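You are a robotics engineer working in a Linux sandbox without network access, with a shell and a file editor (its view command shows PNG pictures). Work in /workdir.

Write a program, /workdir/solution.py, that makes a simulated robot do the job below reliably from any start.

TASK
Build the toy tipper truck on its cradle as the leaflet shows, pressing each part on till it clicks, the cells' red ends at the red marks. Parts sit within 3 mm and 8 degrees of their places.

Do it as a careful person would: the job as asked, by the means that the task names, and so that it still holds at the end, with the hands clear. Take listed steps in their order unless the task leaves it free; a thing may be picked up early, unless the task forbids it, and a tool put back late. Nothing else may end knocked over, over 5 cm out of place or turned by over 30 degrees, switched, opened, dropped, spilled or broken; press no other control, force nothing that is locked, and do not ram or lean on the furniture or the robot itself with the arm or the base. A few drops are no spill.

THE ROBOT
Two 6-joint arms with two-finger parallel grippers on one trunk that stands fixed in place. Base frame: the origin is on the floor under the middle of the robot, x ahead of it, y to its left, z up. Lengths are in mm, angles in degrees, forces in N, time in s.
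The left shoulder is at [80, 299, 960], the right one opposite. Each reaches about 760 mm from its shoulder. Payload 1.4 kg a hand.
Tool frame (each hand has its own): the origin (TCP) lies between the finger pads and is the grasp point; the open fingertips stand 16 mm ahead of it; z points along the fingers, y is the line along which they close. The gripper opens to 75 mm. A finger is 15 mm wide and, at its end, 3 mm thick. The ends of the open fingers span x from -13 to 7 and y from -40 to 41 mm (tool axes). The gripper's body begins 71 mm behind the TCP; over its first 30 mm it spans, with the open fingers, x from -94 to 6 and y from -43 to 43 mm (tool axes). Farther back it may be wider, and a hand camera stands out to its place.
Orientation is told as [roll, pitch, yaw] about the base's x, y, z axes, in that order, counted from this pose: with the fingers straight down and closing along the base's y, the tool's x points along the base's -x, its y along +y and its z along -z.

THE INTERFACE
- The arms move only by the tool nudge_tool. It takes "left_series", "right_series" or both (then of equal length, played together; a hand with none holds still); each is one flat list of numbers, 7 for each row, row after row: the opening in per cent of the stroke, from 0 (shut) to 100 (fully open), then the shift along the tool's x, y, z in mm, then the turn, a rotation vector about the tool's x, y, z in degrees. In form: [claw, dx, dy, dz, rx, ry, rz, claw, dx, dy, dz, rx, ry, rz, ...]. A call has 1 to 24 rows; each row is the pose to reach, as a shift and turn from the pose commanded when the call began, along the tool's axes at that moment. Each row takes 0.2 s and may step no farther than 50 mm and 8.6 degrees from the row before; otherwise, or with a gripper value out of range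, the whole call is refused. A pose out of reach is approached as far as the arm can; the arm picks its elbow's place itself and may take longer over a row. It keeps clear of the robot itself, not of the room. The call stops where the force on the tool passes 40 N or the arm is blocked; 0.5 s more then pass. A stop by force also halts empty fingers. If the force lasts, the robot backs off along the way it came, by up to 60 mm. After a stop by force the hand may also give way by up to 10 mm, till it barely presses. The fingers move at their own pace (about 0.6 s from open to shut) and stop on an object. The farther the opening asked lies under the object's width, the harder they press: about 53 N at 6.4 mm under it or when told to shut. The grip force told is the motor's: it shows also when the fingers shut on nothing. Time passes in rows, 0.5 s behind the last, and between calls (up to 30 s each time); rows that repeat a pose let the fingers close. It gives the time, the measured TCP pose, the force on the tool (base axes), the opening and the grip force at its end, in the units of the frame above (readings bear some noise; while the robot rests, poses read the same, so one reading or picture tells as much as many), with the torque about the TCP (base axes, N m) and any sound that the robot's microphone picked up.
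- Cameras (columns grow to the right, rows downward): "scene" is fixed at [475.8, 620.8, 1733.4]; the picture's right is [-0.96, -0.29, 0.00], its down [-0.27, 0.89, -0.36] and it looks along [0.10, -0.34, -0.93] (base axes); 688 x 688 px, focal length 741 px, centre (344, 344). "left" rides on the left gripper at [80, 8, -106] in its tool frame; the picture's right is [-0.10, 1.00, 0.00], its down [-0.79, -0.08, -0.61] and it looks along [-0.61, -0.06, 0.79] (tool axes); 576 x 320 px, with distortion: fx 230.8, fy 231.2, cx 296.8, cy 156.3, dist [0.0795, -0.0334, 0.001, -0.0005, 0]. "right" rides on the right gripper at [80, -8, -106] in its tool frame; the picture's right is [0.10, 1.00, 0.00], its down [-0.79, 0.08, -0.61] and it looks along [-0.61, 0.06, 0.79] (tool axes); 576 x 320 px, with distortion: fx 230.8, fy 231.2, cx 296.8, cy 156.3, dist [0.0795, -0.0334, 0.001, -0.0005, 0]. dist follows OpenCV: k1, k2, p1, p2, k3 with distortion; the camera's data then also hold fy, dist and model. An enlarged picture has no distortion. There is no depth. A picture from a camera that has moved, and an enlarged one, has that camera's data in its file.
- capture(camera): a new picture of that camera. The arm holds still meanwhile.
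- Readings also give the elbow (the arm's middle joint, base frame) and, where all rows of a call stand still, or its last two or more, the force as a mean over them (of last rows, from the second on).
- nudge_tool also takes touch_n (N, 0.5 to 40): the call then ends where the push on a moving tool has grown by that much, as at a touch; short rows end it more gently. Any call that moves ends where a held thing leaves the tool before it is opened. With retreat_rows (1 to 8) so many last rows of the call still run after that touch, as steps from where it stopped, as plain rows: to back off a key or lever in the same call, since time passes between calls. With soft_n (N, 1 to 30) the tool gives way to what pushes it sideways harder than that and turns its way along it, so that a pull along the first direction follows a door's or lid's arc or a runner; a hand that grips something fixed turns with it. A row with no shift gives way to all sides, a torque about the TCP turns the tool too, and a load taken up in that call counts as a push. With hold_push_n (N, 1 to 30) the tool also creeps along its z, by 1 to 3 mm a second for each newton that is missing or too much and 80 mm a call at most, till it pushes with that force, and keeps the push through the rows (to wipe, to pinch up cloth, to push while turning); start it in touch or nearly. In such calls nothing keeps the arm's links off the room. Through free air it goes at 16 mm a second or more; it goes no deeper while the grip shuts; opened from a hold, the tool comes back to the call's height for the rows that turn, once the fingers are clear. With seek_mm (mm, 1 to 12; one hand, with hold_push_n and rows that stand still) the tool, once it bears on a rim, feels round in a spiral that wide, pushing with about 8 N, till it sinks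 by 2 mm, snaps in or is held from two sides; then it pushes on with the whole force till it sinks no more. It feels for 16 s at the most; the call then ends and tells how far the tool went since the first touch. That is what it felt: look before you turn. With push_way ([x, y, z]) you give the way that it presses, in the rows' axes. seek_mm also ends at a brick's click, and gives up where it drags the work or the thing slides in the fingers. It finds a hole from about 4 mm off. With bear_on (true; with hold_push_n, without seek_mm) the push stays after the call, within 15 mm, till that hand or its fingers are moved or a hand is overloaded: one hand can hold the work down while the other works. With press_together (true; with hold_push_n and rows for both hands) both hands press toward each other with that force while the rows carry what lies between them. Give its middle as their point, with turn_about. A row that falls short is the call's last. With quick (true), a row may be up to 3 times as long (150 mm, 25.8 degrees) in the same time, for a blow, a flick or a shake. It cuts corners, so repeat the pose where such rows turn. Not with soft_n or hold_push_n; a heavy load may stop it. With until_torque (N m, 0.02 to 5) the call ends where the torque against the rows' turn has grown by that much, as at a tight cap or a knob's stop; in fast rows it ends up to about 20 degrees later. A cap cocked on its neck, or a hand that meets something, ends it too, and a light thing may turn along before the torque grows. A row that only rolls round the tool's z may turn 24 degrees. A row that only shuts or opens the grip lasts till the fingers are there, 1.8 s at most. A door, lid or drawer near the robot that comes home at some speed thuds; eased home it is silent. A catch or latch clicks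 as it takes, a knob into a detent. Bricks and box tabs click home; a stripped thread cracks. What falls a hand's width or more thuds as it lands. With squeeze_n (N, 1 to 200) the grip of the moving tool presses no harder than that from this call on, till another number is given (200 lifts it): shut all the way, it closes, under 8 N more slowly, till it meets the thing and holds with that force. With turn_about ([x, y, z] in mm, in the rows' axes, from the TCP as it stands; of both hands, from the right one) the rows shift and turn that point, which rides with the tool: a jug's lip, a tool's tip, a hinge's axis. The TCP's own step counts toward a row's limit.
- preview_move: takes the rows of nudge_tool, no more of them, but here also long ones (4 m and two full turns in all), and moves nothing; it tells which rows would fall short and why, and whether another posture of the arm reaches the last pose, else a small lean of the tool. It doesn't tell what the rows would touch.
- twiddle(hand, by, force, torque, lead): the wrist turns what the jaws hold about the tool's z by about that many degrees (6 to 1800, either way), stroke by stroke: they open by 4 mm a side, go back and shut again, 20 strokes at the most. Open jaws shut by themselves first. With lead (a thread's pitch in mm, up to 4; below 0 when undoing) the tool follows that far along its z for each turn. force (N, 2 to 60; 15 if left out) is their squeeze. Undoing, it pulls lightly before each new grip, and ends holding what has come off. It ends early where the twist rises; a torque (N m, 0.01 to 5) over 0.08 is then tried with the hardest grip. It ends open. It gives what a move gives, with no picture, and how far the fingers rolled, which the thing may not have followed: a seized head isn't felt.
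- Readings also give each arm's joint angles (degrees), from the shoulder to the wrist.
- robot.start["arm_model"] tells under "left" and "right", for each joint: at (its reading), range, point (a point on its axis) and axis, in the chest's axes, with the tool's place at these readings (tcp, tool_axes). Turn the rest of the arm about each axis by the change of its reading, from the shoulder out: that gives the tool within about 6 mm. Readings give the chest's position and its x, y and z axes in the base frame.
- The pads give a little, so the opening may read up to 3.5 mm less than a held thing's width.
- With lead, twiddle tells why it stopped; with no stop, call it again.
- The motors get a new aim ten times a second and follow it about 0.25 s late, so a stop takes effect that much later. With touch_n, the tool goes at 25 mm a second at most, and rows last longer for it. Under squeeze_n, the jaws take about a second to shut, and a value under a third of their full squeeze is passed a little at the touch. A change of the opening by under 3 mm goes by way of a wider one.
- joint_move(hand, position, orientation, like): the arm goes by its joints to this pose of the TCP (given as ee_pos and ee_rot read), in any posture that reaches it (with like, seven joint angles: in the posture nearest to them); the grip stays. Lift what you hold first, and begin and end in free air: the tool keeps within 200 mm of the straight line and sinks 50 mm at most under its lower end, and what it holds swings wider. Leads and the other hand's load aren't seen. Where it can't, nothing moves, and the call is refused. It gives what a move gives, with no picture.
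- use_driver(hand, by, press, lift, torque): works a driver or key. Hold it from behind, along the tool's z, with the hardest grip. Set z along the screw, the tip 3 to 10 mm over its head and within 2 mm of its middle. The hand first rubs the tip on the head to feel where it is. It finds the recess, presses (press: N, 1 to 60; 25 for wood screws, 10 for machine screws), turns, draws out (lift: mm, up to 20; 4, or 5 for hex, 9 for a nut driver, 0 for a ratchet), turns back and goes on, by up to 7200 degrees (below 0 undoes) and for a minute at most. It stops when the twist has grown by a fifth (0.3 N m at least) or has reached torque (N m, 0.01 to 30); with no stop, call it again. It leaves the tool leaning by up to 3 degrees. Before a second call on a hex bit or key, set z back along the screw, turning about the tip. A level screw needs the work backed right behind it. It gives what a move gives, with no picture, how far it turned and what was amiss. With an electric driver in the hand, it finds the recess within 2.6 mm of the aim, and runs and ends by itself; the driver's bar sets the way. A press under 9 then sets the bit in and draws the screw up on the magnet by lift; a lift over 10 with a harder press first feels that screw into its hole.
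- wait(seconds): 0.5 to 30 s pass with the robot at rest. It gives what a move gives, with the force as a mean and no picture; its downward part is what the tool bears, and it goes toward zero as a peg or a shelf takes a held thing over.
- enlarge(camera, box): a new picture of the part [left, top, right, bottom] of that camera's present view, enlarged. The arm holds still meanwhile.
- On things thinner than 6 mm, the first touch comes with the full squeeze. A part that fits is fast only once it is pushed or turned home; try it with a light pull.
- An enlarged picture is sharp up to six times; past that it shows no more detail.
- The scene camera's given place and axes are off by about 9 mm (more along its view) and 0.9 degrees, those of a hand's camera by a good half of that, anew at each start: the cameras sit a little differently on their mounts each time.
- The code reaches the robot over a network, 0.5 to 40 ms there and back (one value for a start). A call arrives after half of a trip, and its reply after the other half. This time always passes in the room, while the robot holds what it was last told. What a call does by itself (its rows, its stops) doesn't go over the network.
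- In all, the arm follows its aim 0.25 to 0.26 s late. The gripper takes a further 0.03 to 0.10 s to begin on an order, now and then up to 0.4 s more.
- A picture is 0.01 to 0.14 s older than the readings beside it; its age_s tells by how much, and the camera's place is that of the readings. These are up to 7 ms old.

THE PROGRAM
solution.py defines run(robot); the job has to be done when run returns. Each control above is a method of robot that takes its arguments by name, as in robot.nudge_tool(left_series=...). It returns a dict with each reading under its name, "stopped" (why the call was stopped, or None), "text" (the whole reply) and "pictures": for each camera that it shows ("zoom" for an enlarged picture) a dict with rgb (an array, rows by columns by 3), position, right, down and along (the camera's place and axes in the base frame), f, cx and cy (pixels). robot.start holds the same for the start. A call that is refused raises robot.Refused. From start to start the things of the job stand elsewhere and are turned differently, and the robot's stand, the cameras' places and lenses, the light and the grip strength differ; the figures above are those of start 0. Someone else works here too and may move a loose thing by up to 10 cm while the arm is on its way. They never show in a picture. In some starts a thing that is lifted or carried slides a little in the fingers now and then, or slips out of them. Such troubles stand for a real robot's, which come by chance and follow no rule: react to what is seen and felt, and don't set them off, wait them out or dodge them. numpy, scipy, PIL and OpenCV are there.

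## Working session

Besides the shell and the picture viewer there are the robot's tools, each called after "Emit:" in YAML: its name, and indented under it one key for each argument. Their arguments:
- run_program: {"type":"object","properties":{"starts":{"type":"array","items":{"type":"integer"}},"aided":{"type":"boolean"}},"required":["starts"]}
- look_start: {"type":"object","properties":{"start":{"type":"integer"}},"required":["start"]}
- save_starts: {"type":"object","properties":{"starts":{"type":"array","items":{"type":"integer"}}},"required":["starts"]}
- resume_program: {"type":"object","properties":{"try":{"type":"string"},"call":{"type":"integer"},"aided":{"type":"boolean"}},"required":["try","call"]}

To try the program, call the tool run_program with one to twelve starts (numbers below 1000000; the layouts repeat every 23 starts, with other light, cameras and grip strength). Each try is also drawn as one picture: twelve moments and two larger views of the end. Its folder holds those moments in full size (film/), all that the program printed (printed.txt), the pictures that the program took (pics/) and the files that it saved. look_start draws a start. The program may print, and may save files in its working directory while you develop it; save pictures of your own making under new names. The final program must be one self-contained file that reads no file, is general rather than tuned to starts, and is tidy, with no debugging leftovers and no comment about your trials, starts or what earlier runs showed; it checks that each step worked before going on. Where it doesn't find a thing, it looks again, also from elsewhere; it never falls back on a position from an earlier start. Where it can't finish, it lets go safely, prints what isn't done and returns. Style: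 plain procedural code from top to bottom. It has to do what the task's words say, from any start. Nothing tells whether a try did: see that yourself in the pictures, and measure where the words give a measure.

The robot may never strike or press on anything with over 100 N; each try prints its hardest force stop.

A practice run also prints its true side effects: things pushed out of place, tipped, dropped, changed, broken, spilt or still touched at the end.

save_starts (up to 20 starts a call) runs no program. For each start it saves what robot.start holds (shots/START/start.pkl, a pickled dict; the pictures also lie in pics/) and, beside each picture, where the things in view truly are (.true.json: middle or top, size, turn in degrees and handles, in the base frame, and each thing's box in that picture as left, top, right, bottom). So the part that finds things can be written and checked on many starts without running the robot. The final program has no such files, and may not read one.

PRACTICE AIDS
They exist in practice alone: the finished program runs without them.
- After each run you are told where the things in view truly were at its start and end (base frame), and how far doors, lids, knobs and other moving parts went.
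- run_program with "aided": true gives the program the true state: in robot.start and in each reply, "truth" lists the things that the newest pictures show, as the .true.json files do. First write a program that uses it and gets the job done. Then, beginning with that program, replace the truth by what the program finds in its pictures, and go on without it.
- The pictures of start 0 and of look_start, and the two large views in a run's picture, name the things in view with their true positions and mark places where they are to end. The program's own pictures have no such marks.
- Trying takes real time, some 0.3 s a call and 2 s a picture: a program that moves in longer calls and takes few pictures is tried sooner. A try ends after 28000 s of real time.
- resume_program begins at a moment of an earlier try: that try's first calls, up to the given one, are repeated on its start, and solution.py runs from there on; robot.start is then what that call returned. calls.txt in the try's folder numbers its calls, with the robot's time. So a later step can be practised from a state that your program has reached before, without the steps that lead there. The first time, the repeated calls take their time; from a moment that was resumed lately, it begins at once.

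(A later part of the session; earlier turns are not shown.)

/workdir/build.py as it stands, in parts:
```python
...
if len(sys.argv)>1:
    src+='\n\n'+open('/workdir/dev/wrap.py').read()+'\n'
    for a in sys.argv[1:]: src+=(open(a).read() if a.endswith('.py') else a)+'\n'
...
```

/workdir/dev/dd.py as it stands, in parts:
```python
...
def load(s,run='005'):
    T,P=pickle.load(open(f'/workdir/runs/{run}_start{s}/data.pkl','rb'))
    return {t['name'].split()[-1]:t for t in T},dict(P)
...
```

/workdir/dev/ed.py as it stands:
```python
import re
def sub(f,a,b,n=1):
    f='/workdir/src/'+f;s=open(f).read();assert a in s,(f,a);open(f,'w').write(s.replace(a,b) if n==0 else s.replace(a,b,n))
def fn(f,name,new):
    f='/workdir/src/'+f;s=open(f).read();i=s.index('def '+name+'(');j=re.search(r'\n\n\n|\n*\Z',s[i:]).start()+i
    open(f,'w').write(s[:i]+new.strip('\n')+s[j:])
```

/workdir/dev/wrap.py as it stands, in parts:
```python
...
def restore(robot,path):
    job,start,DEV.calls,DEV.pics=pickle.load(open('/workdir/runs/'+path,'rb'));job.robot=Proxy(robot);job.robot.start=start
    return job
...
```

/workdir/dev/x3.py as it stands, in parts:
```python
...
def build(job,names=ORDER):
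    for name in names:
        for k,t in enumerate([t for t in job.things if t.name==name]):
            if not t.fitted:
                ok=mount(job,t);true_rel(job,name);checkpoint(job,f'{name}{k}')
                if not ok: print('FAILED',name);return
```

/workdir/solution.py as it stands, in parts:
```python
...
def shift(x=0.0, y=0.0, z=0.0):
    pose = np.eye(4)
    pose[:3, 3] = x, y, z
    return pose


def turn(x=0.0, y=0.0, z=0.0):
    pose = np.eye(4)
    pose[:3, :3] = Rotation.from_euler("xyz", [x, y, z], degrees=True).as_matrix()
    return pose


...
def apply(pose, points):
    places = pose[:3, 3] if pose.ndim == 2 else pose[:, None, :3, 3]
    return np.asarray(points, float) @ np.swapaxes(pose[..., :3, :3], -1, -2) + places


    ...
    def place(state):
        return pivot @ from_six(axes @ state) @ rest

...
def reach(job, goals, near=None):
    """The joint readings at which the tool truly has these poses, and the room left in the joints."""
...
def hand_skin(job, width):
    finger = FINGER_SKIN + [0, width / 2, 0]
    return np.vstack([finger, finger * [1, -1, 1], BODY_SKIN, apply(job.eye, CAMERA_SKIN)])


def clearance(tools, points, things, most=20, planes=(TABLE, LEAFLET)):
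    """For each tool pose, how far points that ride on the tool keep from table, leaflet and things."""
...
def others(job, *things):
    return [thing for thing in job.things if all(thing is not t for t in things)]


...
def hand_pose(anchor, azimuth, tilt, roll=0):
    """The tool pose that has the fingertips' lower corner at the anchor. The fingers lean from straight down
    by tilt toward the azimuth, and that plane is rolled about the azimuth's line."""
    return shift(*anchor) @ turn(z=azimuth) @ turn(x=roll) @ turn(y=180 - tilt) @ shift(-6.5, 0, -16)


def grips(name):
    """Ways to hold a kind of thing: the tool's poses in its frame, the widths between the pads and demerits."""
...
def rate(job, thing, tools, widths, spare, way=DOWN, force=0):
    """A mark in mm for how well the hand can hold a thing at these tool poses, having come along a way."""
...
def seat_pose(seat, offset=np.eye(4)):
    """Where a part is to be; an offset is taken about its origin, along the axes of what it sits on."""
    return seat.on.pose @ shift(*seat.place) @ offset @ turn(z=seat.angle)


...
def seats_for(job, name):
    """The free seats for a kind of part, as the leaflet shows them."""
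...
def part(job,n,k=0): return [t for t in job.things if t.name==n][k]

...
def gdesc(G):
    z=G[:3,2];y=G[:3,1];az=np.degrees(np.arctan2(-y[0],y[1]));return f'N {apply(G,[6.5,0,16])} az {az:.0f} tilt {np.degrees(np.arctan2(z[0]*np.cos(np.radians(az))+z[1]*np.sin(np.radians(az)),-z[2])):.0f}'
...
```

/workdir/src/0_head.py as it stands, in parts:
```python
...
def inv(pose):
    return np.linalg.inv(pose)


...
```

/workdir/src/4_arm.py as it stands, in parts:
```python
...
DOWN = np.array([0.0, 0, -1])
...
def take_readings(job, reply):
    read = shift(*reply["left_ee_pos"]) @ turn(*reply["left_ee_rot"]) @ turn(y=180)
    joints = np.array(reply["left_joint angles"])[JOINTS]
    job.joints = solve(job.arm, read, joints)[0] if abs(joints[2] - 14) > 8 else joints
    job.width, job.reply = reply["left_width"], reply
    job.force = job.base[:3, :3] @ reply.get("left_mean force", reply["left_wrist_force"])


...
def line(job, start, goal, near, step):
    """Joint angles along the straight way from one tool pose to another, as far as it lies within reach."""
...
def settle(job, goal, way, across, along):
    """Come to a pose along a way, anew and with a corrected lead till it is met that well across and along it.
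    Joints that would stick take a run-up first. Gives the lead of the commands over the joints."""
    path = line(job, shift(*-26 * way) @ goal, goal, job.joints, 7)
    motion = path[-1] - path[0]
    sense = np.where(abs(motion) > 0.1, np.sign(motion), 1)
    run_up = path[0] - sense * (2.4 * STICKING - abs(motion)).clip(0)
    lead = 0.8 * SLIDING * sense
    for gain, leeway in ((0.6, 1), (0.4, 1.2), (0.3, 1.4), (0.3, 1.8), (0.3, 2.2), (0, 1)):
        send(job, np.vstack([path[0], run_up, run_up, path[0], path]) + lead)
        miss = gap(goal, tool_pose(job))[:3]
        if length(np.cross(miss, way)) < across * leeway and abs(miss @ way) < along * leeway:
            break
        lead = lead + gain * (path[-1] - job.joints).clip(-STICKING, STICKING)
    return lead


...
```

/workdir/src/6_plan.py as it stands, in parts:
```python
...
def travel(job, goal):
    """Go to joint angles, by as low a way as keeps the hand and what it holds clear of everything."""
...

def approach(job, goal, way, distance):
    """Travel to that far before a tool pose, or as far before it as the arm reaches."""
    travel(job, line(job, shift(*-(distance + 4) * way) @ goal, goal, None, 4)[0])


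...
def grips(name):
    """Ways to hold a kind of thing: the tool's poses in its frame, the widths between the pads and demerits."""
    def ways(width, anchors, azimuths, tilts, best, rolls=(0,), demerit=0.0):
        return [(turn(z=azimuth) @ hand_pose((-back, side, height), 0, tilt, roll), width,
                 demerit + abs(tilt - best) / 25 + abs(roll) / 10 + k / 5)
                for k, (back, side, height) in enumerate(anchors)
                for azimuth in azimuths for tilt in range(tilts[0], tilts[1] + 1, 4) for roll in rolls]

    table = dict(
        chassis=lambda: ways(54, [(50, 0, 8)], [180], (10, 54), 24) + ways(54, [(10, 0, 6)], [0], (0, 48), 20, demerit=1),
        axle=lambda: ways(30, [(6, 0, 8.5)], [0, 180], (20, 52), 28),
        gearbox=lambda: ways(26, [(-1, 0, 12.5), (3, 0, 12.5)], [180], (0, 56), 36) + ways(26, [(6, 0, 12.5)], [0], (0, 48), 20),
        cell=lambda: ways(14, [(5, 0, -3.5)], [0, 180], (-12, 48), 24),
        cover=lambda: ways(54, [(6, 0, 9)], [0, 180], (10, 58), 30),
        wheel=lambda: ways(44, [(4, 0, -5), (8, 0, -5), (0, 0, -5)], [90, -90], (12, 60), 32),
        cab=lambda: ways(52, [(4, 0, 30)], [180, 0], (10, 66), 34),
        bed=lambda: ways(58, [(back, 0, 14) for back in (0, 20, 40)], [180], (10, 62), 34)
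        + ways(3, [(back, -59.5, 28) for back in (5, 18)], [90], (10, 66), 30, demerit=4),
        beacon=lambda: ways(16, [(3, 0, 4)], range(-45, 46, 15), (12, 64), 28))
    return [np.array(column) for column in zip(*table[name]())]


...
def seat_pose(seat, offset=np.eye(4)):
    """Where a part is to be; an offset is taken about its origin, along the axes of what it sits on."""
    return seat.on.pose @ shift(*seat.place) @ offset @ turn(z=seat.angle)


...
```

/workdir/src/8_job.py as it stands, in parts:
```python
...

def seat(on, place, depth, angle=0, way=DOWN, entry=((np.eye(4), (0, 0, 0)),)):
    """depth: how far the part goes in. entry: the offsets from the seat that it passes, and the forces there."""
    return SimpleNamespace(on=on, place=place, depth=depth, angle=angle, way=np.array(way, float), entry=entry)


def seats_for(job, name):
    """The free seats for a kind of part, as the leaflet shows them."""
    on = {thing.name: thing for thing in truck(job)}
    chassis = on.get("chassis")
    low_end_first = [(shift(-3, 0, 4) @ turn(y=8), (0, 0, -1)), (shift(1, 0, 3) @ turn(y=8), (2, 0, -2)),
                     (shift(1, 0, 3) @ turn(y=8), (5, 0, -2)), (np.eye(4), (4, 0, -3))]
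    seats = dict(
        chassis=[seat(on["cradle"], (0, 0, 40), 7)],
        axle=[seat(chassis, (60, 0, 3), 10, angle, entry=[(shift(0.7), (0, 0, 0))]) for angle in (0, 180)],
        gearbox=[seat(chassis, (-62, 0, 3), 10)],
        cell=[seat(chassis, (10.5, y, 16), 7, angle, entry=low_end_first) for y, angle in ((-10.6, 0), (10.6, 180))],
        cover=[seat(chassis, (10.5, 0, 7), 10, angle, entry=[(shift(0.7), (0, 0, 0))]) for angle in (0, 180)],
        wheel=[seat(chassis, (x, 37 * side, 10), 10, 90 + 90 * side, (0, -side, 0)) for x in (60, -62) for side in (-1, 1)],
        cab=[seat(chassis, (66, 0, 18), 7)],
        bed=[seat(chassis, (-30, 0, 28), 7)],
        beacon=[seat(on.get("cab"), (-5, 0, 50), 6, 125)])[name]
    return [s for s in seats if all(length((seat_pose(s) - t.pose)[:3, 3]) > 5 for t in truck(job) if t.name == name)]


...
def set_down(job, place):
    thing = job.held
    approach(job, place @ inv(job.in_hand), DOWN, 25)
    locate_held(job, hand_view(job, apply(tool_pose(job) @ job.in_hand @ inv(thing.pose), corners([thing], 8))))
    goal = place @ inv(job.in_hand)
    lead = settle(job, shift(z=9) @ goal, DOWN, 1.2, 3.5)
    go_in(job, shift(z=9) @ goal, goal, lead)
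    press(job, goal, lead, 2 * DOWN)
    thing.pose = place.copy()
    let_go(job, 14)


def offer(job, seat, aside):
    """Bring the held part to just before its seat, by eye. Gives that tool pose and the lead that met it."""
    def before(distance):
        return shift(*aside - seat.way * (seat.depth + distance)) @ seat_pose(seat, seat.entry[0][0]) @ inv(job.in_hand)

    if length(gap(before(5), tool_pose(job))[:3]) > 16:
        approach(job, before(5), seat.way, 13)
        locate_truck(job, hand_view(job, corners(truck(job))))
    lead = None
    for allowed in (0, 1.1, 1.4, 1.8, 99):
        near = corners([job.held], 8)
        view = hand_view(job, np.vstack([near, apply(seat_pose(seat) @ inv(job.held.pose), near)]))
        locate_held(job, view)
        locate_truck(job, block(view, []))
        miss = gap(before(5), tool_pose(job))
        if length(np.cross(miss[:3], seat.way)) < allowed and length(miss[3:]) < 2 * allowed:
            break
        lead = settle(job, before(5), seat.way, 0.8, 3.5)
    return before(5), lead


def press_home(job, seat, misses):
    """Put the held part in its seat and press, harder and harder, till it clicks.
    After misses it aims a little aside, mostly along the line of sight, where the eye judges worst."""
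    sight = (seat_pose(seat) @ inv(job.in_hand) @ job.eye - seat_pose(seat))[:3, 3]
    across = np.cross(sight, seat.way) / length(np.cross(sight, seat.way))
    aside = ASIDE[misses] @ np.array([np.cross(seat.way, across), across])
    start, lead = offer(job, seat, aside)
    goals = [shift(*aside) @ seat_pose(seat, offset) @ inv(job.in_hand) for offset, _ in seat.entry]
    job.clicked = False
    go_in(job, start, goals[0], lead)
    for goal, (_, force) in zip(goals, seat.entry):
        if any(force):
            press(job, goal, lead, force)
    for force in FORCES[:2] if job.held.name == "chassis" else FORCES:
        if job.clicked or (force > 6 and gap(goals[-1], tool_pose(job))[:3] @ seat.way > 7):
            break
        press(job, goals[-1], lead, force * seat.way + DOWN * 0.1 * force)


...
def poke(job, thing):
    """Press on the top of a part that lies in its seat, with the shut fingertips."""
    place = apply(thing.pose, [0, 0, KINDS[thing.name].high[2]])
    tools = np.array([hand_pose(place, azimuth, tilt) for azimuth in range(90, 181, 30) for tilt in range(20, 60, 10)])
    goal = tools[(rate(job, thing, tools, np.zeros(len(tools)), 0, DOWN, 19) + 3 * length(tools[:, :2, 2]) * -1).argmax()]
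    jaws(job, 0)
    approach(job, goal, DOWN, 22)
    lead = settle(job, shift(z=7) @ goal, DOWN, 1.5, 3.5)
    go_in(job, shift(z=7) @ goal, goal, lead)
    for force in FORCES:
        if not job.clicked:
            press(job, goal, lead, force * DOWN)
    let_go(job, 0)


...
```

```bash
cd /workdir; sed 's/  */ /g' runs/022_start0/printed.txt | cut -c1-140 | head -100
```

```text
 choose_grip[354] wheel at [187.2 -41.8 27.5] h 0: N [-0. -4. -5.] az 90 tilt 32 final True 
 o127 locate share 0.57 n 250 d [ 2.2 -0.9 0.3 -0.6 -0. 0. ] 1.1s
 o128 locate share 0.55 n 279 d [ 0.9 -0.4 -0.1 -0.2 -0. -0. ] 0.8s
 o129 locate share 0.54 n 318 d [-0.1 -0. 0.1 -0.3 -0. -0.1] 0.5s
 o130 locate share 0.55 n 318 d [-0.1 -0. 0.1 -0.7 -0.4 -0.2] 0.7s
 pick[366] True width 42.5 in hand [-1. 0.1 -1.1 0.1 0.2 0. ] 22s
 o131 locate_hand share 0.36 n 873 d [-0. -0.2 -0.9 -0. 0.5 -0.1] 0.9s
 o132 locate_truck share 0.35 n 574 d [ 0.2 -0. -0. -0. 0. -0.2] 0.6s
 o133 locate share 0.54 n 305 d [-0. -0. 0. -0.2 -0. 0. ] 0.5s
 o134 locate share 0.55 n 305 d [-0. 0.1 -0. -0.5 -0.2 0.3] 0.6s
 o135 locate_hand share 0.41 n 784 d [-0. 0.1 0.1 0. 0. -0. ] 0.6s
 o136 locate_truck share 0.36 n 510 d [-0.1 -0. 0. -0. 0. -0.1] 0.4s
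 o137 locate share 0.52 n 276 d [-0.1 -0.1 0. -0.1 -0. 0.1] 0.5s
 o138 locate share 0.52 n 274 d [-0.1 -0. -0. -0.2 -0.1 0.4] 0.8s
 o139 locate_hand share 0.44 n 843 d [ 1.5 1.1 -0.6 0. -0.1 -0.2] 0.7s
 o140 locate_truck share 0.40 n 496 d [ 0.1 -0.1 -0. 0. -0. 0. ] 0.6s
 o141 locate share 0.56 n 315 d [ 0. 0. -0. -0.1 -0. 0. ] 0.6s
 o142 locate share 0.56 n 313 d [ 0. 0.1 -0. -0.1 -0.3 0.1] 1.1s
 o143 locate_hand share 0.51 n 733 d [ 0.1 -0. -0.1 -0. 0. 0. ] 0.8s
 o144 locate_truck share 0.48 n 370 d [-0.1 0.1 0. -0. 0. -0.1] 0.4s
 offer[377] 11 calls aside [0. 0. 0.] miss [-0.3 0.9 -0.7 -0.1 -0.1 0.1] q [ 0.5 55.1 65.7 35.2 67.8 -39.7] 43s
 press[379] F [ 0. 3. -0.3] off [ 1. -8.1 -1.1 -1.5 -1. 0.8] read [ 1.7 -7.5 1.3] 
 press[380] F [ 0. 6. -0.6] off [ 1.4 -7. -0.7 -1.3 -0.9 0.8] read [ 0.2 -8.4 2.2] 
 press_home[380] clicked False read [ 0.2 -8.4 2.2] 51s
 o145 how_far_out share 0.41 n 758 d [ 1.1 2.3 1.4 0.5 0.1 -0.2] 1.0s
 how_far_out[381] 10.0 
 o146 locate share 0.56 n 339 d [-0. 0. -0. -0.1 0. 0. ] 0.5s
 o147 locate share 0.57 n 339 d [-0. 0.2 -0.1 -0.2 -0.2 0.1] 0.7s
 o148 locate_hand share 0.40 n 746 d [-2.1 -1.3 1.5 0.1 0.2 0.3] 0.6s
 o149 locate_truck share 0.36 n 406 d [-0.4 0.5 0. -0. 0. -0.4] 0.5s
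 o150 locate share 0.55 n 292 d [ 0. 0. 0. -0.1 -0. 0. ] 0.4s
 o151 locate share 0.55 n 289 d [ 0. 0.1 -0. -0.1 -0.3 0.1] 0.6s
 o152 locate_hand share 0.45 n 816 d [ 2. 0.8 -1.7 -0.1 -0.1 -0.2] 0.5s
 o153 locate_truck share 0.42 n 446 d [ 0. -0. -0. -0. 0. -0.2] 0.4s
 o154 locate share 0.58 n 318 d [ 0. -0. -0. -0. -0. -0.] 0.4s
 o155 locate share 0.58 n 315 d [ 0. 0.1 -0. -0. -0.3 0. ] 0.6s
 o156 locate_hand share 0.52 n 734 d [ 0.2 0.3 0.4 0.1 0. -0. ] 0.6s
 o157 locate_truck share 0.47 n 366 d [-0.1 0.1 0. -0. 0. -0.2] 0.4s
 offer[392] 10 calls aside [-0.3 0. 1.2] miss [ 0.3 1.5 0.4 -0.1 0.1 -0.1] q [ 0.2 55.6 64.8 35.8 67.2 -40.3] 38s
 press[394] F [ 0. 3. -0.3] off [ 0.5 -8. -0.6 -1.2 -0.7 0.6] read [-1.4 -3.4 1.7] 
 press[395] F [ 0. 6. -0.6] off [ 0.7 -6.4 -0.3 -1.1 -0.6 0.6] read [-0.9 -7.6 2.4] 
 [396] heard: snap
 press[396] F [ 0. 10. -1.] off [1.1 2.4 1. 0.3 0. 0.2] read [ 0.5 -11.8 2.9] 
 press_home[396] clicked True read [ 0.5 -11.8 2.9] 46s
 TRUE chassis [-1.1 -0.8 40. -1. ] 0 [('wheel', '[-60.7 -37.1 11. 1. ]', 90)]
== CK wheel0 call 400 clock 632.2 real 723
 choose_grip[400] wheel at [267.1 -42.5 27.5] h 0: N [-0. -8. -5.] az 90 tilt 32 final True 
 o158 locate share 0.56 n 242 d [-0. -1.6 1.6 -0.8 -0.1 0.4] 0.9s
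 o159 locate share 0.54 n 280 d [ 1.8 0.2 0.1 -0.2 -0. -0.5] 1.0s
 o160 locate share 0.54 n 282 d [-0.3 0. -0.1 -0.1 -0. 0.2] 0.8s
 o161 locate share 0.55 n 308 d [-0.1 -0. -0. -0.1 -0. 0. ] 0.4s
 o162 locate share 0.54 n 306 d [-0.1 0.1 -0.1 -0.3 -0.5 0.2] 0.8s
 pick[415] True width 42.2 in hand [-0.9 0.1 0.1 0. 0.2 -0. ] 33s
 o163 locate_hand share 0.37 n 992 d [-0.9 -1. -0.7 -0. 0. 0.1] 0.8s
 o164 locate_truck share 0.33 n 710 d [-0. -0.1 -0. 0. -0. 0. ] 0.5s
 o165 locate share 0.55 n 291 d [-0. -0. 0. -0.1 -0. 0.2] 0.4s
 o166 locate share 0.55 n 289 d [-0.1 -0. -0. -0.2 -0.4 0.7] 0.7s
 o167 locate_hand share 0.35 n 876 d [ 0. 0. -0. 0. -0. 0.] 0.6s
 o168 locate_truck share 0.30 n 579 d [-0. -0.1 -0. -0. 0. -0. ] 0.5s
 o169 locate share 0.54 n 265 d [-0. -0.1 0.1 -0.1 -0. 0.1] 0.5s
 o170 locate share 0.54 n 265 d [-0. -0. 0. -0.2 -0.3 0.4] 0.7s
 o171 locate_hand share 0.36 n 819 d [ 0.8 0.7 -0.2 0.1 -0.1 -0.1] 0.6s
 o172 locate_truck share 0.30 n 492 d [ 0. -0.5 -0. -0. 0. -0.1] 0.5s
 offer[423] 8 calls aside [0. 0. 0.] miss [ 0.9 -0.6 -0. 0.3 0.2 -0.2] q [ 11.3 38. 97.4 17.8 72.3 -29.9] 37s
 press[425] F [ 0. 3. -0.3] off [ 1.5 -5.3 0.4 -1.5 -0.6 0.5] read [ 2.4 -5.7 3.5] 
 press[426] F [ 0. 6. -0.6] off [ 1.4 -4. 1.4 -1.4 -0.8 0.6] read [ 1.7 -6.6 3. ] 
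 [427] heard: snap
 press[427] F [ 0. 10. -1.] off [ 1.7 4.2 2.7 0.3 -0.6 0.6] read [ 1.8 -13.9 2.4] 
 press_home[427] clicked True read [ 1.8 -13.9 2.4] 51s
 TRUE chassis [-1.8 -0.1 40. 0. ] 0 [('wheel', '[-60.6 -36.7 11. 1. ]', 90), ('wheel', '[ 60.3 -37.4 10. 0. ]', 90)]
== CK wheel1 call 431 clock 680.7 real 816
 choose_grip[431] wheel at [187.2 19. 27.5] h 0: N [-0. -4. -5.] az 90 tilt 28 final False 
 o173 locate share 0.43 n 244 d [ 0.3 -1.4 2.3 0.7 0.1 -0. ] 0.7s
 pick[436] False width 60.4 8s
 choose_grip[436] wheel at [187.5 17.6 29.8] h 180: N [-0. 4. -5.] az -90 tilt 28 final False 
 o174 locate share 0.60 n 188 d [-0.1 -0. 0.2 0.4 0. 0. ] 0.7s
 o175 locate share 0.63 n 216 d [ 1.3 -0.1 -0.5 0.1 -0. -0.2] 0.7s
 o176 locate share 0.58 n 245 d [-0. -0.3 0.5 -0.3 -0. 0.2] 0.6s
 o177 locate share 0.61 n 245 d [-0.1 -0.7 0.7 -0.4 -0. 0.8] 0.9s
 pick[447] True width 42.7 in hand [-2. 0. -1.1 -0.1 -0.1 -0.2] 19s
 o178 locate share 0.63 n 244 d [-0. -0.2 0.1 -0. -0. 0.2] 0.4s
 o179 locate share 0.63 n 244 d [-0. -0.3 0.2 -0.1 -0.1 0.8] 0.7s
 press[454] F [ 0. 0. -2.] off [-0.3 -0.1 2. -0. 0.1 0.3] read [-1.4 -0.7 4.3] 
 set_down[457] [190.3 -43.1 27.6] h -180 21s
 choose_grip[457] wheel at [190.3 -43.1 27.6] h -180: N [-0. 4. -5.] az -90 tilt 28 final False 
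 o180 locate share 0.54 n 192 d [-2.4 -0.2 1.7 1.2 0. -1.7] 1.0s
 o181 locate share 0.62 n 217 d [-0.2 -0.2 -0.2 0.3 -0.1 -0.2] 0.7s
 o182 locate share 0.63 n 250 d [-0. -0.3 0.1 0. 0. 0.1] 0.4s
 o183 locate share 0.64 n 249 d [-0.1 -0.5 0.2 0.1 -0. 0.2] 0.8s
 pick[468] True width 42.5 in hand [-0.5 0. -0.3 -0. -0.6 -0.1] 17s
 o184 locate share 0.62 n 246 d [-0. -0.1 0.1 0.1 0. 0.1] 0.4s
 o185 locate share 0.63 n 244 d [-0. -0.2 0.1 0.1 0. 0.2] 0.7s
 press[475] F [ 0. 0. -2.] off [-0.2 0.7 1.7 -0.2 0.2 0.1] read [ 0.1 -0.6 5. ] 
 set_down[478] [190.3 -43.1 27.6] h -180 24s
 choose_grip[478] wheel at [190.3 -43.1 27.6] h -180: N [-0. 4. -5.] az -90 tilt 28 final False 
 o186 locate share 0.58 n 191 d [-2.6 0.6 2.2 0.1 0. 0.4] 0.7s
 o187 locate share 0.62 n 219 d [ 2.1 0.4 -0.3 0.1 -0.1 -0.1] 0.9s
 o188 locate share 0.61 n 243 d [-0.1 -0.2 0.4 0. 0. 0. ] 0.6s
 o189 locate share 0.62 n 245 d [-0.1 -0.4 0.6 0.2 -0.2 0.1] 1.0s
 pick[488] True width 42.3 in hand [-1.8 0.1 -0.6 -0. -0.2 -0. ] 25s
```

```bash
cd /workdir && cat > /tmp/p4.py <<'E'
import os;os.environ['OMP_NUM_THREADS']='1'
exec(open('/workdir/solution.py').read())
job,start,_,_=pickle.load(open('/workdir/runs/022_start0/ck_wheel1.pkl','rb'))
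t=part(job,'wheel',2);seats=seats_for(job,'wheel');P,W,D=grips('wheel')
print(job.arm.limits)
for s in seats:
    print('seat',s.place)
    for G,w in zip(P,W):
        if abs(apply(G,[6.5,0,16])[1])!=4 and abs(abs(apply(G,[6.5,0,16])[1])-4)>.1: continue
        T=(seat_pose(s)@G)[None];q,room=reach(job,T)
        if room[0]<-50: continue
        pts=hand_skin(job,47)
        print(gdesc(G),q[0],'room',room,[reach(job,shift(*-d*s.way)@T,q)[1][0].round(1) for d in (15,22,41)],'clear',[(clearance(shift(*-d*s.way)@T,pts,others(job,t),8,[])[0].round(1),clearance(shift(*-d*s.way)@T,pts,[],30)[0].round(1)) for d in (0,14)])
E
python3 /tmp/p4.py | sed 's/np.float64//g; s/  */ /g'
```

```text
[[-148. -88. 2. -88. 2. -118.]
 [ 173. 118. 175. 88. 178. 118.]]
seat (60, 37, 10)
N [-0. 4. -5.] az -90 tilt 20 [ 19.4 69.6 34.8 57.9 81.2 -24.8] room [13.4] [(-99.0), (-99.0), (-99.0)] clear [((-1.0), (30.0)), ((8.0), (29.1))]
N [-0. 4. -5.] az -90 tilt 24 [ 18.8 62.6 49.2 46.9 79.3 -24.7] room [27.8] [(16.7), (9.3), (-99.0)] clear [((-1.6), (30.0)), ((8.0), (29.9))]
N [-0. 4. -5.] az -90 tilt 28 [ 18.1 57.9 59.4 37.9 77.3 -24.5] room [38.] [(29.9), (25.5), (8.5)] clear [((-1.4), (30.0)), ((7.2), (30.0))]
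N [-0. 4. -5.] az -90 tilt 32 [ 17.5 54.2 67.7 29.7 75.3 -24.2] room [46.3] [(39.6), (36.2), (25.1)] clear [((-1.6), (30.0)), ((5.3), (30.0))]
N [-0. 4. -5.] az -90 tilt 36 [ 16.8 51.3 74.8 21.9 73.3 -23.8] room [53.5] [(47.6), (44.7), (35.7)] clear [((-1.6), (30.0)), ((3.6), (30.0))]
N [-0. 4. -5.] az -90 tilt 40 [ 16.1 49. 81.1 14.2 71.3 -23.2] room [59.8] [(54.5), (51.9), (44.1)] clear [((-1.7), (30.0)), ((2.1), (30.0))]
N [-0. 4. -5.] az -90 tilt 44 [ 15.4 47.2 86.8 6.6 69.2 -22.4] room [58.7] [(59.2), (58.2), (51.2)] clear [((-1.7), (30.0)), ((0.7), (30.0))]
N [-0. 4. -5.] az -90 tilt 48 [ 14.7 45.9 92. -1. 67.2 -21.5] room [56.7] [(57.3), (57.6), (57.4)] clear [((-1.4), (30.0)), ((-0.6), (30.0))]
N [-0. 4. -5.] az -90 tilt 52 [ 14. 45.1 96.6 -8.7 65.3 -20.4] room [54.7] [(55.4), (55.7), (56.5)] clear [((-2.1), (30.0)), ((-1.7), (30.0))]
N [-0. 4. -5.] az -90 tilt 56 [ 13.3 44.9 100.7 -16.6 63.4 -19. ] room [52.8] [(53.6), (53.9), (54.8)] clear [((-3.7), (30.0)), ((-1.7), (30.0))]
N [-0. 4. -5.] az -90 tilt 60 [ 12.6 45.2 104.3 -24.5 61.5 -17.5] room [51.] [(51.8), (52.2), (53.1)] clear [((-5.1), (27.3)), ((-1.5), (27.3))]
seat (-62, 37, 10)
N [-0. 4. -5.] az -90 tilt 40 [ 5.2 70.3 39.2 38.6 65.1 -32.9] room [17.8] [(2.3), (-99.0), (-99.0)] clear [((-1.3), (30.0)), ((3.7), (30.0))]
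N [-0. 4. -5.] az -90 tilt 44 [ 4.4 65.8 50. 28.8 62.5 -32. ] room [28.6] [(20.0), (14.8), (-99.0)] clear [((-0.6), (30.0)), ((2.5), (30.0))]
N [-0. 4. -5.] az -90 tilt 48 [ 3.6 62.8 58.1 20.1 59.9 -30.8] room [36.8] [(30.0), (26.4), (13.5)] clear [((-0.9), (30.0)), ((2.5), (30.0))]
N [-0. 4. -5.] az -90 tilt 52 [ 2.8 60.8 64.8 11.8 57.4 -29.3] room [43.4] [(37.6), (34.7), (25.2)] clear [((-1.3), (30.0)), ((1.7), (30.0))]
N [-0. 4. -5.] az -90 tilt 56 [ 2.1 59.5 70.4 3.7 54.9 -27.6] room [44.3] [(43.9), (41.3), (33.3)] clear [((-1.4), (30.0)), ((0.2), (30.0))]
N [-0. 4. -5.] az -90 tilt 60 [ 1.4 58.8 75.1 -4.5 52.5 -25.5] room [41.9] [(42.8), (43.2), (39.7)] clear [((-1.5), (27.5)), ((-0.7), (27.5))]
```

```bash
cd /workdir && cat > /tmp/p4.py <<'E'
import os;os.environ['OMP_NUM_THREADS']='1'
exec(open('/workdir/solution.py').read())
job,start,_,_=pickle.load(open('/workdir/runs/022_start0/ck_wheel1.pkl','rb'))
t=part(job,'wheel',2);seats=seats_for(job,'wheel')
tilts=np.arange(8,56,4);print(tilts)
for s in seats:
  for spin in (0,-15,-30,-45):
    for back in (2,0,-2,-4):
        # anchor: where the lower edge crosses the wheel's middle plane
        P=np.array([turn(z=-90)@hand_pose((-back+5*np.tan(np.radians(k)),0,-5),0,k) for k in tilts])
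        m=rate(job,t,seat_pose(s)@turn(y=spin)@P,np.full(len(P),44),3,s.way,14)
        print(s.place[0],spin,back,m.clip(-9))
for w in (2,3):
  t=part(job,'wheel',w);pose=shift(*t.pose[:3,3])@turn(z=180)
  for spin in (15,0,-15):
    for back in (0,-2):
        P=np.array([turn(z=-90)@hand_pose((-back+5*np.tan(np.radians(k)),0,-5),0,k) for k in tilts])
        print('rack',w,spin,back,rate(job,t,pose@turn(y=spin)@P,np.full(len(P),44),12).clip(-9))
E
python3 /tmp/p4.py | sed 's/np.float64//g'
```

```text
[ 8 12 16 20 24 28 32 36 40 44 48 52]
60 0 2 [-9.  -9.  -9.  -9.   0.3 -0.8 -0.7 -1.5 -1.7 -1.2 -1.2 -1.7]
60 0 0 [-9.  -9.  -9.  -9.   0.3  1.2  0.3 -0.5 -1.3 -1.7 -1.5 -1.2]
60 0 -2 [-9.  -9.  -9.  -9.  -9.   2.7  1.3  0.2 -1.  -1.  -0.5 -1.3]
60 0 -4 [-9.  -9.  -9.  -9.  -9.   4.1  2.6  1.3  0.3 -0.  -1.  -1.4]
60 -15 2 [-9.  -9.  -9.   1.3  0.5 -0.1 -0.9 -1.7 -2.  -2.4 -2.1 -2.9]
60 -15 0 [-9.  -9.  -9.   2.9  1.8  0.7 -0.4 -1.5 -2.  -2.4 -2.1 -2.9]
60 -15 -2 [-9.  -9.  -9.   4.4  3.2  2.1  1.3  0.  -1.2 -1.9 -2.  -2.9]
60 -15 -4 [-9.  -9.  -9.   4.3  5.1  3.9  2.7  1.5  0.4 -0.4 -1.5 -2.9]
60 -30 2 [-9.  -9.  -1.8 -1.6 -2.2 -2.6 -2.5 -2.  -2.5 -2.3 -2.4 -1.8]
60 -30 0 [-9.  -9.  -3.5  0.1 -1.2 -2.5 -2.1 -2.  -1.4 -2.1 -1.9 -1.8]
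60 -30 -2 [-9.  -9.  -5.2  2.1  0.8 -0.5 -1.7 -1.6 -1.4 -1.2 -1.2 -1. ]
60 -30 -4 [-9.  -9.  -7.   1.2  2.8  1.5  0.3 -0.7 -1.1 -0.9 -1.2 -1.4]
60 -45 2 [-9.  -9.  -9.  -8.2 -0.3 -0.8 -1.6 -2.3 -2.9 -3.4 -3.9 -4.8]
60 -45 0 [-9.  -9.  -5.5 -9.  -2.1  0.6 -0.4 -1.4 -2.1 -2.7 -3.1 -3.7]
60 -45 -2 [-9.  -9.  -7.3 -9.  -3.8  0.8 -0.1 -1.2 -1.6 -1.7 -2.7 -3.7]
60 -45 -4 [-9.  -9.  -9.  -9.  -5.5  0.8 -0.1 -1.2 -1.6 -1.3 -1.9 -2.2]
-62 0 2 [-9.  -9.  -9.  -9.  -9.  -9.  -9.  -9.  -9.  -0.  -0.2 -0.1]
-62 0 0 [-9.  -9.  -9.  -9.  -9.  -9.  -9.  -9.  -9.   2.   1.1 -0. ]
-62 0 -2 [-9.  -9.  -9.  -9.  -9.  -9.  -9.  -9.  -9.   2.8  1.8  1. ]
-62 0 -4 [-9.  -9.  -9.  -9.  -9.  -9.  -9.  -9.  -9.   1.9  2.7  2. ]
-62 -15 2 [-9.  -9.  -9.  -9.  -9.  -9.   1.4  0.2 -1.  -2.4 -1.6 -0.9]
-62 -15 0 [-9.  -9.  -9.  -9.  -9.  -9.  -9.   1.1 -0.6 -2.2 -3.4 -2.5]
-62 -15 -2 [-9.  -9.  -9.  -9.  -9.  -9.  -9.   1.7  0.4 -0.3 -1.7 -2.8]
-62 -15 -4 [-9.  -9.  -9.  -9.  -9.  -9.  -9.   1.5  0.4  0.6 -0.6 -0.8]
-62 -30 2 [-9.  -9.  -9.  -9.  -1.1 -1.6 -1.4 -1.5 -1.7 -2.4 -4.3 -6.1]
-62 -30 0 [-9.  -9.  -9.  -9.  -1.  -2.2 -1.3 -1.2 -1.6 -3.1 -2.6 -4.5]
-62 -30 -2 [-9.  -9.  -9.  -9.  -0.2 -1.5 -2.2 -1.1 -1.3 -3.3 -4.6 -3.9]
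-62 -30 -4 [-9.  -9.  -9.  -9.  -1.7 -0.8 -1.3 -1.3 -1.1 -2.6 -5.8 -3.9]
-62 -45 2 [-9.  -9.  -6.3 -5.2 -6.2 -6.7 -5.9 -4.8 -3.8 -5.8 -4.2 -6.6]
-62 -45 0 [-9.  -9.  -8.  -5.5 -5.2 -5.1 -4.8 -5.8 -5.1 -4.4 -4.5 -7.1]
-62 -45 -2 [-9.  -9.  -9.  -9.  -5.3 -4.9 -5.6 -6.4 -6.2 -5.1 -4.5 -7.1]
-62 -45 -4 [-9.  -9.  -9.  -9.  -6.5 -4.1 -4.4 -4.6 -6.  -5.4 -6.2 -7.1]
rack 2 15 0 [-9.   2.8  4.7  6.1  7.3  8.   8.   8.   8.   8.   8.   8. ]
rack 2 15 -2 [-9.   2.6  4.5  6.   7.2  8.   8.   8.   8.   8.   8.   8. ]
rack 2 0 0 [2.7 4.6 6.  7.2 8.  8.  8.  8.  8.  8.  8.  8. ]
rack 2 0 -2 [2.5 4.4 5.9 7.1 8.  8.  8.  8.  8.  8.  8.  8. ]
rack 2 -15 0 [4.  5.6 6.9 8.  8.  8.  8.  8.  8.  8.  8.  8. ]
rack 2 -15 -2 [3.8 5.4 6.7 7.9 8.  8.  8.  8.  8.  8.  8.  8. ]
rack 3 15 0 [3.3 5.1 6.5 7.6 8.  8.  8.  8.  8.  8.  8.  8. ]
rack 3 15 -2 [3.1 4.9 6.3 7.5 8.  8.  8.  8.  8.  8.  8.  8. ]
rack 3 0 0 [4.  5.6 6.9 8.  8.  8.  8.  8.  8.  8.  8.  8. ]
rack 3 0 -2 [3.8 5.4 6.7 7.9 8.  8.  8.  8.  8.  8.  8.  8. ]
rack 3 -15 0 [4.1 5.7 7.  8.  8.  8.  8.  8.  8.  8.  8.  8. ]
rack 3 -15 -2 [3.9 5.5 6.8 8.  8.  8.  8.  8.  8.  8.  8.  8. ]
```

```bash
cd /workdir && python3 - <<'E'
import sys;sys.path.insert(0,'/workdir/dev')
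from ed import *
sub('6_plan.py','''        wheel=lambda: ways(44, [(4, 0, -5), (8, 0, -5), (0, 0, -5)], [90, -90], (12, 60), 32),''',
'''        wheel=lambda: ways(44, [(4, 0, -5), (0, 0, -5), (-3, 0, -5)], [90, -90], (16, 56), 30)
        + ways(44, [(-6, 0, -5)], [90, -90], (40, 56), 30, demerit=0.6),''')
sub('6_plan.py','@ offset @ turn(z=seat.angle)','@ offset @ seat.turned')
sub('8_job.py','def seat(on, place, depth, angle=0, way=DOWN, entry=((np.eye(4), (0, 0, 0)),)):','def seat(on, place, depth, angle=0, spin=0, way=DOWN, entry=((np.eye(4), (0, 0, 0)),)):')
sub('8_job.py','depth=depth, angle=angle, way=np.array(way, float), entry=entry)','depth=depth, turned=turn(y=spin, z=angle),\n                           way=np.array(way, float), entry=entry)')
sub('8_job.py','''10, 90 + 90 * side, (0, -side, 0)) for x in (60, -62) for side in (-1, 1)],''','''10, 90 + 90 * side, spin, (0, -side, 0))
               for x in (60, -62) for side, spin in ((-1, 0), (1, 0), (1, -6), (1, -15))],''')
sub('4_arm.py','path = line(job, shift(*-26 * way) @ goal','path = line(job, shift(*-way * [12, 12, 26]) @ goal')
fn('6_plan.py','approach','''
def approach(job, goal, offset):
    """Travel to a tool pose shifted by an offset, or by as much of it as the arm reaches."""
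    travel(job, line(job, shift(*offset) @ goal, goal, None, 2)[0])
''')
sub('8_job.py','approach(job, place @ inv(job.in_hand), DOWN, 25)','approach(job, place @ inv(job.in_hand), -27 * DOWN)')
sub('8_job.py','approach(job, goal, DOWN, 22)','approach(job, goal, -24 * DOWN)')
sub('8_job.py','approach(job, before(5), seat.way, 13)','approach(job, before(5), -7 * seat.way - 9 * DOWN)')
sub('8_job.py','@ seat.way > 7)','@ seat.way > seat.depth + 1)')
E
cat > dev/r.py <<'E'
def run(robot):
    global TRIES
    TRIES=6
    job=restore(robot,'022_start0/ck_wheel1.pkl');take_readings(job,robot.start)
    build(job)
E
python3 build.py dev/x1.py dev/x3.py dev/r.py; OMP_NUM_THREADS=1 timeout 500 python3 /tmp/p3.py 0 2>&1 | sed 's/  */ /g' | cut -c1-170 | tail -22
```

```text
 choose_grip[0] cell at [ 171. -123.2 12.5] h 0: N [ 5. -0. -3.5] az 180 tilt -8 final True 
 here 3.2 seat [2.1] q [ 21.4 67.3 38.8 68.2 97.6 -113. ] 0s
 choose_grip[0] cover at [-169.8 -171.3 0. ] h 2: N [ 6. -0. 9.] az 180 tilt 30 final True 
 here 6.9 seat [ 4.2 -99. ] q [ 19.6 60. 50.7 52.9 117.6 62.1] 0s
 choose_grip[0] wheel at [187.2 -41.8 27.5] h 0: N [-0. -4. -5.] az 90 tilt 32 final True 
 here 8.0 seat [ 1.6 -99. -99. -99. 3.2 -99. -99. -99. ] q [ 1.8 55.5 63.5 34.3 69.1 -37.5] 2s
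 choose_grip[0] wheel at [267.1 -42.5 27.5] h 0: N [-0. -4. -5.] az 90 tilt 36 final True 
 here 8.0 seat [ 3.4 -99. -99. -99. -99. -99. -99. ] q [ 12.4 36.4 100.9 8.9 71.9 -26.3] 2s
 choose_grip[0] wheel at [187.2 19. 27.5] h 180: N [ 0. -3. -5.] az -90 tilt 24 final True 
 here 8.0 seat [ 3.1 3.8 2.4 -99. -99. -99. ] q [ 21.4 57.6 58.2 37.4 86.1 -23. ] 1s
 choose_grip[0] wheel at [267.1 18.3 27.5] h 180: N [ 0. -3. -5.] az -90 tilt 32 final True 
 here 8.0 seat [-99. -96. 2.9] q [ 11.1 63.3 51.3 28.5 83.8 -35.1] 1s
 choose_grip[0] cab at [-192.1 -79.3 0. ] h 7: N [ 4. -0. 30.] az 180 tilt 46 final True 
 here 3.4 seat [7.] q [ 30.5 48.4 70. 44.4 134.9 70.3] 0s
 choose_grip[0] bed at [-256.8 4.8 0. ] h 0: N [ 59.5 -18. 28. ] az 90 tilt 62 final False 
 here 1.4 stage merit 6.7
 choose_grip[0] bed at [ -45.1 -182.9 0. ] h 24: N [ 0. -0. 14.] az 180 tilt 38 final True 
 here 8.0 seat [3.7] q [ 17.5 60.3 46.7 50.6 123.8 57.3] 2s
 choose_grip[0] beacon at [-305.6 -66.6 0. ] h 146: N [-3. 0. 4.] az -0 tilt 56 final False 
 here -1.4 stage merit 2.0
 choose_grip[0] beacon at [ -45.1 -182.9 0. ] h -156: N [-2.1 2.1 4. ] az -45 tilt 28 final True 
 here 4.0 seat [4.1] q [ 15.9 44. 67.8 43.5 73.2 -34.7] 3s
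```

Emit:
resume_program:
  try: "022_start0"
  call: 431
  aided: true

```text
start 0: the program ran to its end; ended at 902 s after 127 calls; force stops 0; side effects: tk wheel3 is still touched; picture: runs/023_start0/film.png
truly, at the start (base frame, mm): truck chassis middle [546.0, 263.0, 765.0], turned -135.0 degrees; drive gearbox middle [512.0, 330.0, 759.0], turned -40.0 degrees; front axle middle [423.0, 254.0, 755.0], turned -51.0 degrees; truck wheel middle [439.0, 73.0, 776.0], turned -135.0 degrees; truck wheel middle [382.0, 17.0, 776.0], turned -135.0 degrees; truck wheel middle [482.0, 30.0, 776.0], turned -135.0 degrees; truck wheel middle [425.0, -26.0, 776.0], turned -135.0 degrees; pen cell middle [365.0, 169.0, 761.0], turned -135.0 degrees; pen cell middle [393.0, 142.0, 761.0], turned -135.0 degrees; battery cover middle [600.0, 417.0, 758.0], turned -133.0 degrees; truck cab middle [681.0, 368.0, 776.0], turned -128.0 degrees; roof beacon middle [770.0, 439.0, 756.0], turned -136.0 degrees; tipper bed middle [786.0, 354.0, 769.0], turned -135.0 degrees
truly, at the end (base frame, mm): truck chassis middle [599.0, 175.0, 805.0], turned -135.0 degrees; drive gearbox middle [647.0, 205.0, 813.0], turned -140.0 degrees; front axle middle [559.0, 134.0, 798.0], turned 45.0 degrees; truck wheel middle [629.0, 236.0, 828.0], turned -140.0 degrees; truck wheel middle [532.0, 160.0, 798.0], turned -135.0 degrees; truck wheel middle [585.0, 108.0, 798.0], turned -135.0 degrees; truck wheel middle [684.0, 181.0, 802.0], turned -135.0 degrees; pen cell middle [586.0, 177.0, 805.0], turned -135.0 degrees; pen cell middle [601.0, 162.0, 804.0], turned 45.0 degrees; battery cover middle [593.0, 169.0, 805.0], turned -135.0 degrees; truck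 cab middle [681.0, 368.0, 776.0], turned -128.0 degrees; roof beacon middle [770.0, 439.0, 756.0], turned -136.0 degrees; tipper bed middle [786.0, 354.0, 769.0], turned -135.0 degrees; truck leaflet middle [748.0, 79.0, 881.0], turned -136.0 degrees; toy motor middle [788.0, -67.0, 758.0], turned -151.0 degrees; toy motor middle [800.0, -88.0, 758.0], turned 178.0 degrees
   0.1] 0.7s
  o215 locate_hand share 0.36 n 893 d [ 0.3 -1.1 -3.2 -0.3 -0.2 -0.1] 0.8s
  o216 locate_truck share 0.37 n 881 d [-0.  -0.1 -0.  -0.   0.  -0.1] 0.6s
  o217 locate share 0.40 n 132 d [-0.  -0.  -0.   0.1 -0.   0. ] 0.5s
  o218 locate share 0.41 n 135 d [-0.2 -1.   0.3 -0.1 -0.1  0.4] 0.9s
  o219 locate_hand share 0.36 n 906 d [-1.   0.3  3.6  0.2  0.1  0.1] 0.9s
  o220 locate_truck share 0.38 n 905 d [-0.   0.1  0.   0.  -0.   0.1] 0.7s
  o221 locate share 0.54 n 163 d [ 0.1 -0.   0.  -0.  -0.   0. ] 0.5s
  o222 locate share 0.54 n 163 d [ 0.1 -0.1  0.  -0.1 -0.1 -0. ] 0.6s
  o223 locate_hand share 0.36 n 973 d [-0.4  0.  -0.   0.1 -0.   0. ] 0.7s
  o224 locate_truck share 0.36 n 961 d [-0. -0.  0. -0.  0. -0.] 0.6s
  o225 locate share 0.49 n 143 d [ 0.   0.1 -0.   0.   0.  -0. ] 0.5s
  o226 locate share 0.49 n 143 d [-0.   0.6 -0.2  0.2  0.1 -0.1] 0.9s
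  o227 locate_hand share 0.34 n 929 d [-0.1 -0.2  0.2 -0.  -0.   0. ] 1.4s
  o228 locate_truck share 0.34 n 930 d [-0. -0. -0. -0.  0. -0.] 1.1s
 offer[530] 23 calls aside [0. 0. 0.] miss [-0.7  0.5  0.7  0.2 -0.1  0.1] q [ 11.3  72.9  33.1  40.   83.8 -35.2] 92s
 press[532] F [ 0.  -3.  -0.3] off [-0.1  0.7  7.   0.2  0.1 -0. ] read [-1.4  4.7  0.4] 
 press[533] F [ 0.  -6.  -0.6] off [-0.9 -1.5  6.4 -0.1 -0.1  0.6] read [1.4 4.2 1.9] 
 press[534] F [  0. -10.  -1.] off [-1.3 -4.9  5.8 -0.6 -0.4  1.2] read [1.4 8.3 3.9] 
 press[535] F [  0.  -14.   -1.4] off [-2.3 -7.6  6.7 -0.8 -0.8  1.9] read [-0.1 12.8  3.6] 
  [536] stopped in row 2 (left hand): the arm was blocked (hand on something outside); the commanded pose is now the measured one
wheel: stopped in row 2 (left hand): the arm was blocked (hand on something outside); the commanded pose is now the measured one
  o229 locate_hand share 0.17 n 772 d [ 2.5  2.2 -0.9  0.   0.1 -0.3] 1.4s
wheel: the truck doesn't show as it should
  o230 locate_hand share 0.17 n 771 d [ 1.9  1.1 -1.3 -0.1  0.  -0.1] 1.2s
wheel: the truck doesn't show as it should
  o231 locate_hand share 0.19 n 774 d [ 2.1  0.8 -1.2 -0.1 -0.1  0.1] 1.1s
wheel: the truck doesn't show as it should
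  o232 locate_hand share 0.20 n 784 d [ 1.3  0.9 -1.   0.  -0.1  0.1] 1.1s
wheel: the truck doesn't show as it should
  TRUE chassis [-1.1 -0.8 40.   0. ] 0 [('wheel', '[-61.3 -21.9  40.   -5. ]', 65), ('wheel', '[ 61.  -36.7  10.    0. ]', 90), ('wheel', '[60.3 37.5 10.   0. ]', 90), ('wheel', '[-61.3  55.9  14.    0. ]', 90)]
== CK wheel3 call 558 clock 900.7 real 556
FAILED wheel
```

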